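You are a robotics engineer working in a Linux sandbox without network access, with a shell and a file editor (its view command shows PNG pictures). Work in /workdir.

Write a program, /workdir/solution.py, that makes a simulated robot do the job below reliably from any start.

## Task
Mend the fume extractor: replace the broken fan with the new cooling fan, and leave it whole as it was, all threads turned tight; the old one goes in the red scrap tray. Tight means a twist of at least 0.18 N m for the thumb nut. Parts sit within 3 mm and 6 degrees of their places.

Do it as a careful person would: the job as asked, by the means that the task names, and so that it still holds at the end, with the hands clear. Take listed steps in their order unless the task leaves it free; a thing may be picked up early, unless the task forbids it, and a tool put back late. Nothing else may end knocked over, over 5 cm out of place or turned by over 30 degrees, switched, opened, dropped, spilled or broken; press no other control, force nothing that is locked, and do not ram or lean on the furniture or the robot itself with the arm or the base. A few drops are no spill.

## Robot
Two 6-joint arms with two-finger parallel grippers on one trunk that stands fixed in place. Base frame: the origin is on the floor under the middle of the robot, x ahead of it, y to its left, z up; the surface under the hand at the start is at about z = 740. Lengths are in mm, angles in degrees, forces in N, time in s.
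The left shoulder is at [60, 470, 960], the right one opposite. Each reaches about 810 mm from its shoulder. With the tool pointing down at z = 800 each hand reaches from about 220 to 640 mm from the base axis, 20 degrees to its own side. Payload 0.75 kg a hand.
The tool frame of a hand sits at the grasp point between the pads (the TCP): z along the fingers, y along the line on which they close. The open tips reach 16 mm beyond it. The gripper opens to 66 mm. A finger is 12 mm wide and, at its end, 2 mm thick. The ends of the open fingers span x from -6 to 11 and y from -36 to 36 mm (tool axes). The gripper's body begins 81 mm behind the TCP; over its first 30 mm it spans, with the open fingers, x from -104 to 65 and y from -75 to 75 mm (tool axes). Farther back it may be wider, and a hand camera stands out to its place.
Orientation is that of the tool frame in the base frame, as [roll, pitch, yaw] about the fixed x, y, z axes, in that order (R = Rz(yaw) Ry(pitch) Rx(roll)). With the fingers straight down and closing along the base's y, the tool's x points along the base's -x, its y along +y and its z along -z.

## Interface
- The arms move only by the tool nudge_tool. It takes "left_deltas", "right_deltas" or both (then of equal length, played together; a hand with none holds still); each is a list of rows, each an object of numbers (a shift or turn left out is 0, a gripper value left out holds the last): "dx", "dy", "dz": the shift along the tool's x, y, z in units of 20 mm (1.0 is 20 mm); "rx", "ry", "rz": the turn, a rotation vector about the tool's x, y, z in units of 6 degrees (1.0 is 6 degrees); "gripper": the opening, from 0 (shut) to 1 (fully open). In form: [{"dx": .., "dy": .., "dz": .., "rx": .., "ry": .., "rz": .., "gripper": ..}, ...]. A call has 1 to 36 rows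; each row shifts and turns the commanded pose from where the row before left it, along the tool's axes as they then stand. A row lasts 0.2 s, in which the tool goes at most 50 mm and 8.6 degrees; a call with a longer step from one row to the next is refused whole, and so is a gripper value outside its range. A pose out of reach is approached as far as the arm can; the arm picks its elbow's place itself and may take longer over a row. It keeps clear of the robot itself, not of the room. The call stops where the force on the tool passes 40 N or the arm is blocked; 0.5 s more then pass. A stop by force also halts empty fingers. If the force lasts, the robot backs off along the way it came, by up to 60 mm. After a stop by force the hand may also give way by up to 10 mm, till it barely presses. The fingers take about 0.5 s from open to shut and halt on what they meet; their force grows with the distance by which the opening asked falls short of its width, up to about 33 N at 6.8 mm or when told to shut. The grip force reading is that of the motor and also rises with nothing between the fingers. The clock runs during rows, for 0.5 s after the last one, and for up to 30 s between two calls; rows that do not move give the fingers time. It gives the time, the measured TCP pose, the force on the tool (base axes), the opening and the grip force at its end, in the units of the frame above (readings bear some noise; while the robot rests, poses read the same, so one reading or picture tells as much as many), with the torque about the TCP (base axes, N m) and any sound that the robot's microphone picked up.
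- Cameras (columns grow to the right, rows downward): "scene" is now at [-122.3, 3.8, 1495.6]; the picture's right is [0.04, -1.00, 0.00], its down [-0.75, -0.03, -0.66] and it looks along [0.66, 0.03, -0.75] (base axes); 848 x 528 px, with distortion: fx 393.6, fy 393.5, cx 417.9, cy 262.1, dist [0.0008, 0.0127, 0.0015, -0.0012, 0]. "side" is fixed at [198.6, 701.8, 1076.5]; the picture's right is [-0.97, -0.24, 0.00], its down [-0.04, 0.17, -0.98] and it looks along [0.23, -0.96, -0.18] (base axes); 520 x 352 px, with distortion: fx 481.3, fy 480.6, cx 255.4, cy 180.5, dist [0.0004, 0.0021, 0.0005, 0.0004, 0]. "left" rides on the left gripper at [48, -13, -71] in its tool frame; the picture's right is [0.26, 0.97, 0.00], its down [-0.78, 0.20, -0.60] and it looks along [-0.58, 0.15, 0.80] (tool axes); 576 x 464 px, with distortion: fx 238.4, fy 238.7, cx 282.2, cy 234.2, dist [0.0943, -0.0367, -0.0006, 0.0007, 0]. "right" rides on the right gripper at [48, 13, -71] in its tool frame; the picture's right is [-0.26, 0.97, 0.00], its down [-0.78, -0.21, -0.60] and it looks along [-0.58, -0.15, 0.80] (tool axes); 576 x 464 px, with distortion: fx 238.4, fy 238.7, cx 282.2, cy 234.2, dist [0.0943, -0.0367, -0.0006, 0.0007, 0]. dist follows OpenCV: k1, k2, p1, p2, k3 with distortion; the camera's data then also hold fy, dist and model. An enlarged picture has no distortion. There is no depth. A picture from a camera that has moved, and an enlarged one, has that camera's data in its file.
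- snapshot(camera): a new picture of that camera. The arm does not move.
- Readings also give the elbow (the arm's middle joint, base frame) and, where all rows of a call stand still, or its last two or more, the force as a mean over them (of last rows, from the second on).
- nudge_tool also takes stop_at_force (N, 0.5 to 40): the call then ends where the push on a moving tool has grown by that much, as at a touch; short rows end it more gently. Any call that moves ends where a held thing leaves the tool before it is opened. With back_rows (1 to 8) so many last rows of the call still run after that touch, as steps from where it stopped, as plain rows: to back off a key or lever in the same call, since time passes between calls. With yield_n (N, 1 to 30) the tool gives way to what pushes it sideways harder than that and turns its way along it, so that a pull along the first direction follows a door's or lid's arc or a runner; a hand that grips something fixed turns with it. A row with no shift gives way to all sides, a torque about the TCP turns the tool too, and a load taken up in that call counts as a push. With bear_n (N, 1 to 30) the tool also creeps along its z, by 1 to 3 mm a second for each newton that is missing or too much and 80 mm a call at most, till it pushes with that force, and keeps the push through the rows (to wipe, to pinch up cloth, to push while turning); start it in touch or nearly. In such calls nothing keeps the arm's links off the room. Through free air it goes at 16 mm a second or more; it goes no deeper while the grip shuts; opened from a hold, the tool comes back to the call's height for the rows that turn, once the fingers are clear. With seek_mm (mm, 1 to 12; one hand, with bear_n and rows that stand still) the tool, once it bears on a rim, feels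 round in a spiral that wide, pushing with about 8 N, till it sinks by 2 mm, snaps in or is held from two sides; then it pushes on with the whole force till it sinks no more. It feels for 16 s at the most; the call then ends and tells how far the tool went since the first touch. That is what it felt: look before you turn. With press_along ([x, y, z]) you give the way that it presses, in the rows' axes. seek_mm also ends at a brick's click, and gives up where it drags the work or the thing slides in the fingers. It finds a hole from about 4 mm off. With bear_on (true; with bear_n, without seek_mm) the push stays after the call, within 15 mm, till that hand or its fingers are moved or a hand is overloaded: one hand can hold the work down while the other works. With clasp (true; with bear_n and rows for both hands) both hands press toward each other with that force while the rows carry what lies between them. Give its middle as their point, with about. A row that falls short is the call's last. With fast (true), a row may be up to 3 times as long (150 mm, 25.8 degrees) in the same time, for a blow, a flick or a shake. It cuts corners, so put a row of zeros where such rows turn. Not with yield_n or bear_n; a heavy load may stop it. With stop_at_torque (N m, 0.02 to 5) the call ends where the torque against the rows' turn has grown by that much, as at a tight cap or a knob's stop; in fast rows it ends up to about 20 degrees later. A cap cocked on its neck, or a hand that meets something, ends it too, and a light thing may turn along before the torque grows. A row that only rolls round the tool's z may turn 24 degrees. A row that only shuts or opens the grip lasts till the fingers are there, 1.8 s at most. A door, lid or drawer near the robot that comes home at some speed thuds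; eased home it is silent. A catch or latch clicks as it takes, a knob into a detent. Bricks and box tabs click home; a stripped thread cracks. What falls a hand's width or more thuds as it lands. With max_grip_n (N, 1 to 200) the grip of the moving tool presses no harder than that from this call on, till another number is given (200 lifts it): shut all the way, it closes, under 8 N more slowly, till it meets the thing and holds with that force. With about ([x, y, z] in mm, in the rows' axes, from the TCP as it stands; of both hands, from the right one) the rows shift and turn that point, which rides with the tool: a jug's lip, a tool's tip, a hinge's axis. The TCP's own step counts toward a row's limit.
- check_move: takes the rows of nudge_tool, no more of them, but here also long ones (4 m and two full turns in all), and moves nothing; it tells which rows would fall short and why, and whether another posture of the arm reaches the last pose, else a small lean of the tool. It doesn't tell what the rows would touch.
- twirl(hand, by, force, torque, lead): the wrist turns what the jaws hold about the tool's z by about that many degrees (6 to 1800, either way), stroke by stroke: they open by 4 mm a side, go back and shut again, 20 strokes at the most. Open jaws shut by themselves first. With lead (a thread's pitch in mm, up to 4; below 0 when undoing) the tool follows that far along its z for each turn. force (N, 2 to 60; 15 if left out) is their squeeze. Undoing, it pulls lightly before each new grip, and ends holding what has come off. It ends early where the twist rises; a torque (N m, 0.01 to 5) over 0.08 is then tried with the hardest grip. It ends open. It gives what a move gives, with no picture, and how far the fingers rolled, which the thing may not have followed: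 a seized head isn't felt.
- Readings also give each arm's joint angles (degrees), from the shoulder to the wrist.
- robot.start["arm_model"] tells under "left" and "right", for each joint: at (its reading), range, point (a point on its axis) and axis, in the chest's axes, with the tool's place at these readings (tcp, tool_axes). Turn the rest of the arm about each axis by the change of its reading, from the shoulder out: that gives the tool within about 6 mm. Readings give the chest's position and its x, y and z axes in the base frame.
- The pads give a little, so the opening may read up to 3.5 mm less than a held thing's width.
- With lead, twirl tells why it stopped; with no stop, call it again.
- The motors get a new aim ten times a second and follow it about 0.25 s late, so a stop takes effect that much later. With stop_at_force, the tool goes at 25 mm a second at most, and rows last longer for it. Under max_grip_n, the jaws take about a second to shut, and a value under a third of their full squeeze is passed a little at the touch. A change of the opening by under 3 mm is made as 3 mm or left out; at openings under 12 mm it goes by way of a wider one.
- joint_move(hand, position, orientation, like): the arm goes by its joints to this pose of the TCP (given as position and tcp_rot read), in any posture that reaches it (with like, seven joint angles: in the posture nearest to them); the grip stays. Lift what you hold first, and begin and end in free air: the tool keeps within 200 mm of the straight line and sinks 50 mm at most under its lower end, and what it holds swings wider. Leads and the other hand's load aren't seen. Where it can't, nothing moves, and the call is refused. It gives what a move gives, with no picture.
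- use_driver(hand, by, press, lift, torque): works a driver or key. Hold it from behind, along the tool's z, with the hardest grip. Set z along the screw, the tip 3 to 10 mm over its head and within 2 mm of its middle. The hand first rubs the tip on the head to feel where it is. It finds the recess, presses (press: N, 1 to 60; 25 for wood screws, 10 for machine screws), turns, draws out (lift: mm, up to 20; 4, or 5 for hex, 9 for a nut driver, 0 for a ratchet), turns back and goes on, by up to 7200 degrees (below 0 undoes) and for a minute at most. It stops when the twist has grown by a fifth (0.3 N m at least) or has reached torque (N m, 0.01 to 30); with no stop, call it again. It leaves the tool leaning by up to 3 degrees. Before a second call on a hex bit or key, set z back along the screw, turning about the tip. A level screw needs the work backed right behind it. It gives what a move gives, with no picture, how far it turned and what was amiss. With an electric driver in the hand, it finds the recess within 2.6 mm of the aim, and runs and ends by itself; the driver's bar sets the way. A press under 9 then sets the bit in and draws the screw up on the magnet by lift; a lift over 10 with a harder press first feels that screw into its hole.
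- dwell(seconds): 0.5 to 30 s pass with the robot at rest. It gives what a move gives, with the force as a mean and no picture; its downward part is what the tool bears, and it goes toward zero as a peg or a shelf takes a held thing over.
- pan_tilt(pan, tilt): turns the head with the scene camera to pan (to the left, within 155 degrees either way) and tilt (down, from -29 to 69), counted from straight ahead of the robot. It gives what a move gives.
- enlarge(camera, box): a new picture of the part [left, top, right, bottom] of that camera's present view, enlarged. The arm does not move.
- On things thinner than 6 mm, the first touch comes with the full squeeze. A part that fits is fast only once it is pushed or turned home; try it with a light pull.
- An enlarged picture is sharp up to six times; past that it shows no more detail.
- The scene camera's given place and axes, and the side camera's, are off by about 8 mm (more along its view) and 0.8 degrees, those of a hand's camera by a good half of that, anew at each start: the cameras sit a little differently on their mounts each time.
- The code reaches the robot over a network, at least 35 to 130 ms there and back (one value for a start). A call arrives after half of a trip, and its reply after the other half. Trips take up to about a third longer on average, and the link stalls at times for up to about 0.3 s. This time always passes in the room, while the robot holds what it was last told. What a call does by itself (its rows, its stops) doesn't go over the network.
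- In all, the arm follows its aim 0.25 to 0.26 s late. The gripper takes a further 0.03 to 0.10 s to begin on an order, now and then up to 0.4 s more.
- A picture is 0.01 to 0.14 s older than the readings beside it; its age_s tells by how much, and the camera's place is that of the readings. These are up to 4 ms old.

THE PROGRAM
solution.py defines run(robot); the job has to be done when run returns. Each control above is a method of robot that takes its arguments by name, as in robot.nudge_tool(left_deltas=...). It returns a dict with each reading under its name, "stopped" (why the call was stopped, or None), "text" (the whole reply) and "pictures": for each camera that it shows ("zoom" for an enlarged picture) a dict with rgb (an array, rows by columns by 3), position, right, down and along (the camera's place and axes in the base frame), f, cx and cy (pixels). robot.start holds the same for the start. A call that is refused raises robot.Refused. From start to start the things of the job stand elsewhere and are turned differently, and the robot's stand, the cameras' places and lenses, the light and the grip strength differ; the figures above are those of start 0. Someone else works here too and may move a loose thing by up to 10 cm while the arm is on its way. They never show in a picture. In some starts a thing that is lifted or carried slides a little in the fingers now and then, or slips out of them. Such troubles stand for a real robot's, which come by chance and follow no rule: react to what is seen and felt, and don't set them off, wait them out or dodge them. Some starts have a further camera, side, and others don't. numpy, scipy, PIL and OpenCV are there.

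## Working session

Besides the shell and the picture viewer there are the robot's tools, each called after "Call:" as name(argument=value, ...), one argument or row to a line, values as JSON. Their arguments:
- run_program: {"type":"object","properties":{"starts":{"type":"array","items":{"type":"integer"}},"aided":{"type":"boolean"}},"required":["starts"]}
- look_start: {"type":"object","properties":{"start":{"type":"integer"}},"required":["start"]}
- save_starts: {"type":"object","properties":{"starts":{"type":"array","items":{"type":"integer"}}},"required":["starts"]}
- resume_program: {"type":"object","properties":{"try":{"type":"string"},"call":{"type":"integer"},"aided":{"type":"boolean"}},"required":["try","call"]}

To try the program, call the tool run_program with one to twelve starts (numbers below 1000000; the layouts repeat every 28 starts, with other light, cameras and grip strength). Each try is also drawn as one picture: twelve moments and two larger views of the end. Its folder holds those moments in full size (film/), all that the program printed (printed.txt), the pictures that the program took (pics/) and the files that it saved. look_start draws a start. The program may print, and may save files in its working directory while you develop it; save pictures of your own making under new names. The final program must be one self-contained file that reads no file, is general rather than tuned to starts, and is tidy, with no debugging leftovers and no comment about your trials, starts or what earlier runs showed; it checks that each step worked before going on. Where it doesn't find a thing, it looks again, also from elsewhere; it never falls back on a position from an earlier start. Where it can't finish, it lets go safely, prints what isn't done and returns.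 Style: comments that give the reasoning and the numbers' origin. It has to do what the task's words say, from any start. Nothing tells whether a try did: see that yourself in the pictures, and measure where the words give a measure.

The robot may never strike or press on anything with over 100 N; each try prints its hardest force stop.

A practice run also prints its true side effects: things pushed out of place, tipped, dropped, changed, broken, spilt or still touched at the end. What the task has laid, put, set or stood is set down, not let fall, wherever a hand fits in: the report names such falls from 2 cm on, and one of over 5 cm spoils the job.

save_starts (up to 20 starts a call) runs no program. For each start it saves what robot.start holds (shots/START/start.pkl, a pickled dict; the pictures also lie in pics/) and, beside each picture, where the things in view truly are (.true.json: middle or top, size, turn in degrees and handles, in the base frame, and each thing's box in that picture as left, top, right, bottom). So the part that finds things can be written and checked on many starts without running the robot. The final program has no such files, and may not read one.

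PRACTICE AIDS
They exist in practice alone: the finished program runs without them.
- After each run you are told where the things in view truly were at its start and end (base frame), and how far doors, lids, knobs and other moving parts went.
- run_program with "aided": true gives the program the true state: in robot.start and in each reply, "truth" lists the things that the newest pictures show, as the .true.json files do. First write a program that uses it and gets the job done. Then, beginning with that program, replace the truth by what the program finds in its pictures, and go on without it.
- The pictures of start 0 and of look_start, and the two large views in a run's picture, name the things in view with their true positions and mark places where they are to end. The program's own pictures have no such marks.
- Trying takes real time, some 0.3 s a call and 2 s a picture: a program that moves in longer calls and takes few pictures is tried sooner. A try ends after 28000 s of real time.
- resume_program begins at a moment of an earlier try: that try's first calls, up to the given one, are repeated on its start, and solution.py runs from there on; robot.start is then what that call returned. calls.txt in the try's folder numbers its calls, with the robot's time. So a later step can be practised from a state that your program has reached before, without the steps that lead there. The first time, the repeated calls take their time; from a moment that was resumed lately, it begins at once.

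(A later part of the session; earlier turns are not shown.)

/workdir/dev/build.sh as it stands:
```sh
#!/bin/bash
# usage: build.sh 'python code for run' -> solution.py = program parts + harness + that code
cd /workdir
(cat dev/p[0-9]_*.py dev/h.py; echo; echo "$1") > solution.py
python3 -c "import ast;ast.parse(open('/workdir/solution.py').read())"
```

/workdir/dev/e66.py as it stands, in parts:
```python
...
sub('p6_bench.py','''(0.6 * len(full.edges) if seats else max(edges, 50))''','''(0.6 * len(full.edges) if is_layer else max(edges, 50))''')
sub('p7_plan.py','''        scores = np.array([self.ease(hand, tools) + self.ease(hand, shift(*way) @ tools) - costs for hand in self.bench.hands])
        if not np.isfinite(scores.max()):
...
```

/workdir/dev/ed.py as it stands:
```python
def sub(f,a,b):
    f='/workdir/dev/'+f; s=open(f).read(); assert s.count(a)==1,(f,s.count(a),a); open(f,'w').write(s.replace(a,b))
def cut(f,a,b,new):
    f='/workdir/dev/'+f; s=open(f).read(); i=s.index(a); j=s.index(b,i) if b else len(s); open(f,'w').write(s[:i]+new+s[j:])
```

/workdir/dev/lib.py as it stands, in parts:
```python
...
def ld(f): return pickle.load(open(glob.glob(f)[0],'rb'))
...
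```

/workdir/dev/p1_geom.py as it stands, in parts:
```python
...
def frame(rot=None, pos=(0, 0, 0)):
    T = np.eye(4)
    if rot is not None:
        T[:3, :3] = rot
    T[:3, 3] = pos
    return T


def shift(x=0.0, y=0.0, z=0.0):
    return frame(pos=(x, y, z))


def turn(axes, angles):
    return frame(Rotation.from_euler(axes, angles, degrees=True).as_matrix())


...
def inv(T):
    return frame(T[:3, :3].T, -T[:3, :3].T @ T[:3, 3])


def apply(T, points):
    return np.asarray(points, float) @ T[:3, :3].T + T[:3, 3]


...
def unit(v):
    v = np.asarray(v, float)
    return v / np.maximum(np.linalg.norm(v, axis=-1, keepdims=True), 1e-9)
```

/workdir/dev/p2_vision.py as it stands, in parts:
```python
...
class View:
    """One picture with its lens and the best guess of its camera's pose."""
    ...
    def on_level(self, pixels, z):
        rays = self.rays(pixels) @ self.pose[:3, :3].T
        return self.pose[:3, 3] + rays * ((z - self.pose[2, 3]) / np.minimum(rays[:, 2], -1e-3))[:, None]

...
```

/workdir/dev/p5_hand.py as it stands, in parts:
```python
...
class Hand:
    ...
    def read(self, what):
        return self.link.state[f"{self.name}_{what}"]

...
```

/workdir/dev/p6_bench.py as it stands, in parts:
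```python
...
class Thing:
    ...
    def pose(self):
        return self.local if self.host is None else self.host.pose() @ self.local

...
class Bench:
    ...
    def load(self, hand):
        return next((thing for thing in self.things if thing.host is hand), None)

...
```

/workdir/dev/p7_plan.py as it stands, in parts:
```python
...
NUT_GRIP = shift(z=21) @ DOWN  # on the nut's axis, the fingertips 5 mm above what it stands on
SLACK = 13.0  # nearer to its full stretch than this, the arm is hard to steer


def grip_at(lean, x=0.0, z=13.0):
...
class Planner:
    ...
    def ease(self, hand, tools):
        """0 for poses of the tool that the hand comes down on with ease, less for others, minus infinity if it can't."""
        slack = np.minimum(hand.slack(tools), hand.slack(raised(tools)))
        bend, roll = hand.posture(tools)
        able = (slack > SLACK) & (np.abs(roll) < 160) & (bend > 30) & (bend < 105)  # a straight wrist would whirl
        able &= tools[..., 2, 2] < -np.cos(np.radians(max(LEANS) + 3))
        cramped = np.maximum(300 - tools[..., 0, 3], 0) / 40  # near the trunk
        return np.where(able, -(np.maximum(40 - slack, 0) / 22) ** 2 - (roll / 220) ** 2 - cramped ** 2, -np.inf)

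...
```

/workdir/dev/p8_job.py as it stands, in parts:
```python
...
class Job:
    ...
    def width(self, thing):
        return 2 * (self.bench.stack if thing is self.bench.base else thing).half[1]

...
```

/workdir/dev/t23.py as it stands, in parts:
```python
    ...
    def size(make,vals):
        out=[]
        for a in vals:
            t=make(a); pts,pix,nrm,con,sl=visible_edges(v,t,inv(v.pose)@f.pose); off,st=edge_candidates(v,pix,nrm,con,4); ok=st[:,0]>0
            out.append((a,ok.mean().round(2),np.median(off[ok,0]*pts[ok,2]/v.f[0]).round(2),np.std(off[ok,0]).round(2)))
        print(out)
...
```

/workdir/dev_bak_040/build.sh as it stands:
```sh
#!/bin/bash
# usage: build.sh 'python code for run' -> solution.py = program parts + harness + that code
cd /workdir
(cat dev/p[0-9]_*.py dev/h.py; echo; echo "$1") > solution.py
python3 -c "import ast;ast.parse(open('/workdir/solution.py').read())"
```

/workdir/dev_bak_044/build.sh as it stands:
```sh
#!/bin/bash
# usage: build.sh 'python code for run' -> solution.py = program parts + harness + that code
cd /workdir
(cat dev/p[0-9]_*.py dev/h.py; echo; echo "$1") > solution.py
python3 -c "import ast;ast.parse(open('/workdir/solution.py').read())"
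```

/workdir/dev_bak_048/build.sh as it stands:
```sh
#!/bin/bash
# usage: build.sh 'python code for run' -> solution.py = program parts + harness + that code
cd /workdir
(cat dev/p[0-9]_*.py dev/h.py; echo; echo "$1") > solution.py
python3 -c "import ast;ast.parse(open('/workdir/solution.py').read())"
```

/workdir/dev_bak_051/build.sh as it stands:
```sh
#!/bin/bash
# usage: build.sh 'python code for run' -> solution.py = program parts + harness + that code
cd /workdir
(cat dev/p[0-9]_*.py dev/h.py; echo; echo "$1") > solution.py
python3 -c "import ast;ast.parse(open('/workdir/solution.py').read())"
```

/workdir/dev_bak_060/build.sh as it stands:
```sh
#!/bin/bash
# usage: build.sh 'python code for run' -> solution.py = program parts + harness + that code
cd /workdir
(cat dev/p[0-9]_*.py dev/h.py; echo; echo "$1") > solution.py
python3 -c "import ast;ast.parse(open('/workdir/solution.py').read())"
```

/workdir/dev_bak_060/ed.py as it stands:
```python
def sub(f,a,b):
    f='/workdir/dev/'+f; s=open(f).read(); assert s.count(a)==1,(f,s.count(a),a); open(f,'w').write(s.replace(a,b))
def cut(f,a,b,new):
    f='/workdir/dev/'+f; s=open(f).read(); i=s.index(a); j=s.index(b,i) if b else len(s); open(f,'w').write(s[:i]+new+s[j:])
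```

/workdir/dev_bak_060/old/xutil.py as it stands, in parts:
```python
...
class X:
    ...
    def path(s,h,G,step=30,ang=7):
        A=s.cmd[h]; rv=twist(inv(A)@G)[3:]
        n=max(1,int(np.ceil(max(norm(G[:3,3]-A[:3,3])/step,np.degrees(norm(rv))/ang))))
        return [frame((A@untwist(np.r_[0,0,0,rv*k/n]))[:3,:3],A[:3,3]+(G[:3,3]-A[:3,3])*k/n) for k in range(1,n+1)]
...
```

View /workdir/pics/a.png

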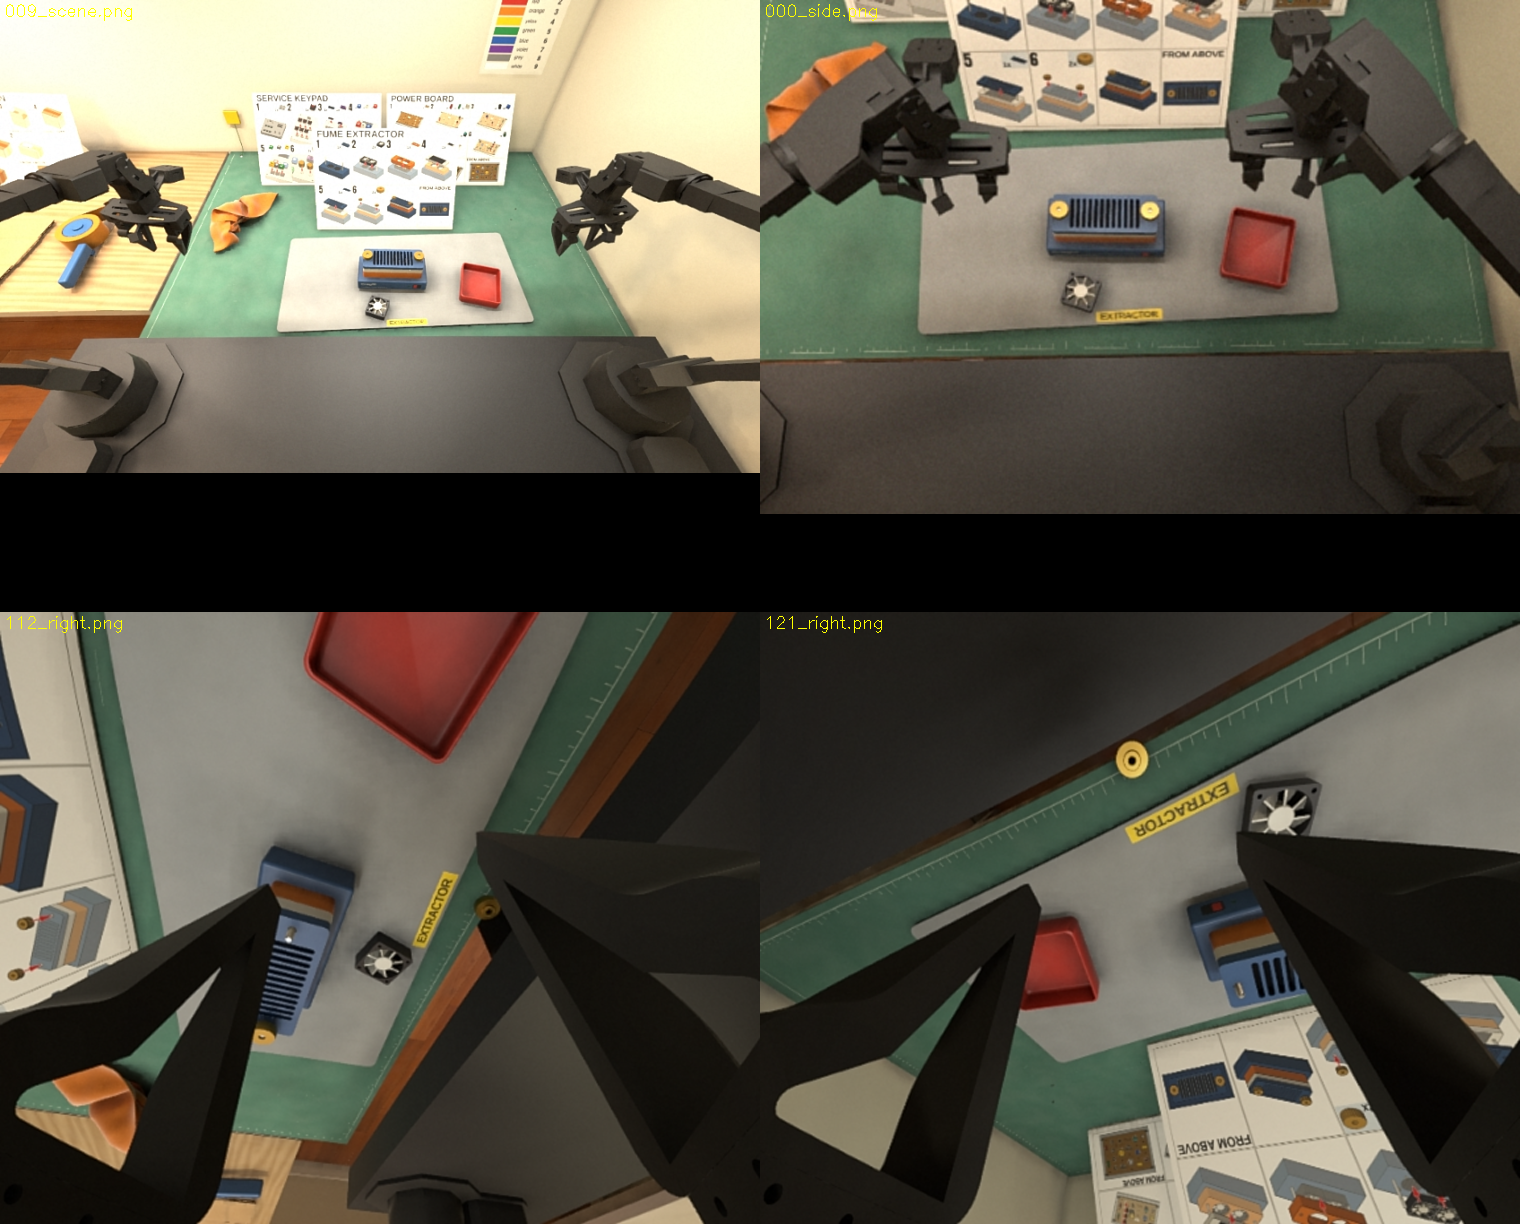

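```bash
cd /workdir/dev; python3 - <<'E'
from lib import *
from PIL import Image
def V(f):
    d=json.load(open(f+'.json')); d['rgb']=np.array(Image.open(f+'.png').convert('RGB')); return View(d)
R='/workdir/runs/071_start312/pics/'
a,b=V(R+'009_scene'),V(R+'000_side')
print(a.size,b.size,a.pose[:3,3],b.pose[:3,3])
for z in (800,850,880,893,900,920):
    print(z,a.on_level(np.array([[655,337],[80,338]])*a.size[0]/760,z).round(),b.on_level(np.array([[748,351],[0,362]])*b.size[0]/760,z).round())
d=ld('/workdir/shots/0/start.pkl'); print(d['arm_model']['right'])
E
```

```text
[848. 528.] [520. 352.] [-121.2    0.2 1497.1] [  58.1  -91.9 1720.2]
800 [[ 205. -621.  800.]
 [ 202.  648.  800.]] [[ 185. -629.  800.]
 [ 190.  436.  800.]]
850 [[ 182. -576.  850.]
 [ 179.  601.  850.]] [[ 178. -600.  850.]
 [ 182.  407.  850.]]
880 [[ 168. -550.  880.]
 [ 165.  574.  880.]] [[ 174. -582.  880.]
 [ 178.  390.  880.]]
893 [[ 162. -538.  893.]
 [ 159.  561.  893.]] [[ 172. -575.  893.]
 [ 176.  383.  893.]]
900 [[ 158. -532.  900.]
 [ 156.  555.  900.]] [[ 171. -571.  900.]
 [ 175.  379.  900.]]
920 [[ 149. -514.  920.]
 [ 146.  536.  920.]] [[ 168. -559.  920.]
 [ 172.  367.  920.]]
{'at': [41.77, 11.59, 0.0, 82.56, 0.09, 86.76, 41.53], 'range': [[-175.0, 175.0], [-104.0, 70.0], [0.0, 0.0], [2.0, 178.0], [-175.0, 175.0], [-105.0, 126.0], [-175.0, 175.0]], 'point': [[60.0, -470.0, -48.1], [60.0, -470.0, 0.0], [60.0, -470.0, 0.0], [148.5, -391.0, 281.9], [297.2, -258.1, 267.4], [371.6, -191.7, 260.2], [370.3, -192.7, 155.4]], 'axis': [[0.0, 0.0, 1.0], [-0.6662, 0.7458, 0.0], [0.0, 0.0, 0.0], [-0.6662, 0.7458, 0.0], [0.7439, 0.6644, -0.0725], [-0.6661, 0.7459, 0.0015], [-0.013, -0.0096, -0.9999]], 'slides': [False, False, False, False, False, False, False], 'tcp': [369.1, -193.6, 60.5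], 'tool_axes': [[-0.9999, -0.0032, 0.0122], [-0.0033, 0.9999, -0.0096], [-0.0122, -0.0096, -0.9999]]}
```

```bash
cd /workdir/dev; cat > t50.py <<'E'
from held import *
C=np.array([(x,y,z) for x in (-104,65) for y in (-75,75) for z in (-81,-230)]+[(x,y,z) for x in (25,75) for y in (-35,35) for z in (-52,-110)],float)
def clear(T,C=C,edge=(178,0,860)):
    a=np.radians(np.arange(0,91,15)); n=np.c_[np.cos(a),0*a,np.sin(a)]
    return ((apply(T,C)-edge)@n.T).min(0).max()
def tool(f):
    d=json.load(open(f[:-3]+'json')); side=1 if 'left' in f else -1
    P=frame(np.stack([d['right'],d['down'],d['along']],1),d['position'])
    return P@inv(shift(48,-13*side,-71)@turn('xyz',[-36.64,0,90-14.84*side]))
if __name__=='__main__':
    d='/workdir/runs/072_start312'
    print(open(d+'/calls.txt').read()[-300:])
    for f in sorted(glob.glob(d+'/pics/*t.png')):
        T=tool(f)
        if T[2,3]<850: print(os.path.basename(f),T[:3,3].round(),'z',T[:3,2].round(2),'x',T[:3,0].round(2),'clear %.0f'%clear(T))
E
python3 t50.py
```

```text
dge_tool
313 632.9 s snapshot
314 633.7 s nudge_tool
315 634.8 s nudge_tool
316 634.9 s snapshot
317 636.0 s nudge_tool
318 636.0 s snapshot
319 637.0 s nudge_tool
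320 637.1 s snapshot
321 638.2 s nudge_tool
322 639.1 s nudge_tool
323 640.1 s nudge_tool
324 645.7 s nudge_tool
325 646.5 s joint_move

117_right.png [ 202. -103.  807.] z [-0.58 -0.02 -0.81] x [ 0.81 -0.06 -0.58] clear 34
119_right.png [ 200. -101.  777.] z [-0.55 -0.   -0.83] x [ 0.83 -0.05 -0.55] clear 12
121_right.png [ 197. -104.  775.] z [-0.56 -0.02 -0.83] x [ 0.83 -0.05 -0.56] clear 9
123_right.png [ 199. -100.  776.] z [-0.56 -0.   -0.83] x [ 0.83 -0.04 -0.56] clear 12
129_right.png [200. -98. 825.] z [-0.56 -0.   -0.83] x [ 0.82 -0.05 -0.56] clear 46
146_left.png [ 212. -131.  824.] z [ 0.55 -0.22 -0.8 ] x [-0.76  0.27 -0.59] clear -40
160_left.png [ 212. -129.  827.] z [ 0.5  -0.3  -0.81] x [-0.69  0.42 -0.59] clear -35
173_right.png [ 203. -112.  836.] z [ 0.64 -0.01 -0.77] x [-0.76  0.17 -0.63] clear -35
187_right.png [ 215. -116.  807.] z [ 0.01  0.03 -1.  ] x [-1.   -0.05 -0.01] clear -3
190_right.png [ 217. -109.  776.] z [ 0.04  0.02 -1.  ] x [-1.   -0.05 -0.04] clear -36
192_right.png [ 217. -111.  779.] z [ 0.01  0.01 -1.  ] x [-1.   -0.05 -0.01] clear -30
208_right.png [ 216. -113.  809.] z [ 0.01  0.03 -1.  ] x [-1.   -0.1  -0.02] clear -1
210_right.png [ 217. -112.  775.] z [ 0.04  0.02 -1.  ] x [-0.99 -0.1  -0.04] clear -36
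212_right.png [ 215. -111.  775.] z [ 0.03  0.02 -1.  ] x [-0.99 -0.1  -0.04] clear -37
228_right.png [ 216. -112.  809.] z [ 0.02  0.05 -1.  ] x [-1.    0.01 -0.01] clear -2
231_right.png [ 216. -109.  778.] z [ 0.04  0.   -1.  ] x [-1.    0.02 -0.04] clear -33
233_right.png [ 216. -110.  778.] z [ 0.04  0.   -1.  ] x [-1.    0.01 -0.04] clear -34
249_right.png [ 218. -112.  811.] z [ 0.01  0.05 -1.  ] x [-1.    0.09 -0.01] clear 1
251_right.png [ 217. -109.  779.] z [ 0.05  0.02 -1.  ] x [-0.99  0.09 -0.05] clear -33
256_right.png [ 217. -112.  832.] z [ 0.02  0.   -1.  ] x [-1.    0.09 -0.02] clear 22
259_right.png [ 267. -125.  803.] z [ 0.04  0.03 -1.  ] x [ 0.46 -0.89 -0.01] clear 10
265_right.png [ 267. -123.  788.] z [ 0.04 -0.   -1.  ] x [ 0.46 -0.89  0.02] clear -3
270_left.png [ 264. -138.  820.] z [ 0.53 -0.29 -0.8 ] x [ 0.7  -0.39  0.6 ] clear -38
276_left.png [ 264. -132.  817.] z [ 0.53 -0.25 -0.81] x [ 0.69 -0.44  0.58] clear -42
282_left.png [ 266. -122.  812.] z [ 0.52 -0.2  -0.83] x [ 0.68 -0.49  0.55] clear -47
287_left.png [ 268. -113.  811.] z [ 0.53 -0.17 -0.83] x [ 0.65 -0.55  0.53] clear -51
315_right.png [ 262. -122.  818.] z [ 0.56 -0.11 -0.82] x [-0.77  0.31 -0.56] clear -41
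321_right.png [ 261. -124.  801.] z [ 0.55 -0.12 -0.83] x [-0.77  0.3  -0.56] clear -53
326_right.png [ 258. -127.  800.] z [ 0.54 -0.14 -0.83] x [-0.78  0.29 -0.55] clear -55
331_right.png [ 258. -133.  800.] z [ 0.52 -0.16 -0.84] x [-0.79  0.27 -0.55] clear -52
354_right.png [ 263. -129.  798.] z [ 0.51 -0.24 -0.83] x [-0.71  0.42 -0.56] clear -53
357_right.png [ 263. -126.  786.] z [ 0.51 -0.24 -0.83] x [-0.71  0.42 -0.56] clear -62
359_right.png [ 262. -129.  782.] z [ 0.52 -0.25 -0.82] x [-0.71  0.41 -0.57] clear -66
361_right.png [ 263. -126.  785.] z [ 0.52 -0.24 -0.82] x [-0.71  0.42 -0.57] clear -63
```

```bash
cd /workdir/dev; cat > t51.py <<'E'
from t50 import *
out=[]
for d in sorted(glob.glob('/workdir/runs/0[67]*_start*')):
    if int(os.path.basename(d)[:3]) not in (61,62,64,67,68,70,71,63,65,66): continue
    best=(1e9,)
    for f in glob.glob(d+'/pics/*t.json'):
        T=tool(f[:-4]+'png')
        if T[2,3]<830:
            u=unit(-T[[0,2],2]); lat=(T[0,3]-178)*u[1]-(min(T[2,3],790)-20-860)*u[0]
            if lat<best[0]: best=(lat,os.path.basename(d),os.path.basename(f),T[:3,3].round(),T[:3,2].round(2))
    out.append(best)
for b in sorted(out,key=lambda b:b[0])[:16]: print(*b)
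print(len(out))
E
python3 t51.py
```

```text
82.63556309476832 066_start271 413_right.json [ 266. -228.  824.] [ 0.06 -0.04 -1.  ]
83.42313977352389 066_start272 1240_right.json [305.  98. 785.] [ 0.36  0.21 -0.91]
87.68235440179942 061_start239 199_right.json [ 288. -109.  799.] [ 0.22 -0.   -0.98]
88.63006511732729 066_start267 290_right.json [ 289. -109.  798.] [ 0.22 -0.   -0.98]
89.1171148389275 068_start295 213_right.json [ 289. -109.  800.] [ 0.21  0.   -0.98]
91.00827127674268 067_start284 443_right.json [ 272. -105.  820.] [ 0.03  0.01 -1.  ]
96.98434115813167 068_start297 095_right.json [ 276. -124.  792.] [ 0.02  0.01 -1.  ]
98.43761721261372 062_start246 110_right.json [ 277. -129.  790.] [ 0.   -0.01 -1.  ]
99.75973195842491 064_start257 460_right.json [ 279. -178.  778.] [ 0.01 -0.05 -1.  ]
100.44730498384693 061_start228 198_right.json [281.  -8. 826.] [ 0.03  0.01 -1.  ]
102.47104862846463 062_start245 151_left.json [281. 277. 789.] [ 0.    0.03 -1.  ]
103.46299003422865 066_start273 158_left.json [280. 276. 796.] [-0.02  0.04 -1.  ]
105.38493918942422 066_start266 090_left.json [287. 216. 794.] [ 0.04  0.06 -1.  ]
106.24914850475471 068_start289 159_left.json [289. 145. 788.] [ 0.05 -0.05 -1.  ]
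106.72709405754462 064_start256 210_right.json [287.  -7. 826.] [ 0.03  0.01 -1.  ]
106.84929111285713 071_start303 228_right.json [ 300. -112.  789.] [ 0.15 -0.07 -0.99]
96
```

```bash
cd /workdir/dev; cat > e71.py <<'E'
from ed import sub
sub('p7_plan.py','''SLACK = 13.0  # nearer to its full stretch than this, the arm is hard to steer
''','''SLACK = 13.0  # nearer to its full stretch than this, the arm is hard to steer
TRUNK_EDGE = np.array([178.0, 860.0])  # x and z of the front edge of the plate that carries the arms, as two cameras show it
''')
sub('p7_plan.py','''        cramped = np.maximum(300 - tools[..., 0, 3], 0) / 40  # near the trunk
''','''        # Seen from the side, the tool's axis has to pass the trunk's edge by half the gripper's width.
        back, way = unit(-tools[..., [0, 2], 2]), tools[..., [0, 2], 3] - hand.error[[6, 8]] - TRUNK_EDGE
        passing = way[..., 0] * back[..., 1] - way[..., 1] * back[..., 0]
        able, cramped = able & (passing > 62), np.maximum(120 - passing, 0) / 40
''')
E
python3 e71.py; ./build.sh "$(cat x6.txt)"
```

```text
(no output)
```

Call:
resume_program(
  try="071_start312",
  call=83,
  aided=true,
)

```text
start 312: the program ran to its end; ended at 276 s after 73 calls; force stops 0; side effects: none; picture: runs/073_start312/film.png
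truly, at the start (base frame, mm): fume extractor base middle [387.0, -53.0, 797.0], turned -92.0 degrees; cooling fan middle [288.0, -14.0, 758.0], turned 161.0 degrees; fan shroud middle [387.0, -53.0, 800.0], turned -92.0 degrees; carbon filter middle [387.0, -53.0, 818.0], turned -92.0 degrees; intake grille middle [387.0, -53.0, 830.0], turned -92.0 degrees; thumb nut middle [389.0, 12.0, 842.0], turned -92.0 degrees; thumb nut middle [385.0, -118.0, 842.0], turned -92.0 degrees; red scrap tray top [352.0, -285.0, 752.0], turned -13.0 degrees; red scrap tray middle [352.0, -285.0, 763.0], turned -13.0 degrees; grey parts board middle [391.0, -81.0, 744.0], turned -88.0 degrees; fume extractor leaflet middle [665.0, -40.0, 873.0], turned -90.0 degrees
truly, at the end (base frame, mm): fume extractor base middle [394.0, -25.0, 797.0], turned -94.0 degrees; cooling fan middle [288.0, -14.0, 758.0], turned 161.0 degrees; fan shroud middle [394.0, -25.0, 800.0], turned -94.0 degrees; carbon filter middle [394.0, -25.0, 818.0], turned -94.0 degrees; intake grille middle [394.0, -25.0, 830.0], turned -94.0 degrees; thumb nut middle [398.0, 39.0, 842.0], turned -94.0 degrees; thumb nut middle [421.0, -186.0, 755.0], turned -156.0 degrees; red scrap tray top [352.0, -285.0, 752.0], turned -13.0 degrees; red scrap tray middle [352.0, -285.0, 763.0], turned -13.0 degrees; orange cloth middle [604.0, 427.0, 766.0], its own corners [[490.0, 469.0, 741.0], [630.0, 443.0, 741.0], [746.0, 349.0, 741.0], [548.0, 468.0, 800.0]], 19% lying open; grey parts board middle [391.0, -81.0, 744.0], turned -88.0 degrees
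(38) Try 1 failed, since pre.
all done 109
```

```bash
cd /workdir/dev; ./build.sh "$(cat x3.txt)"
```

```text
(no output)
```

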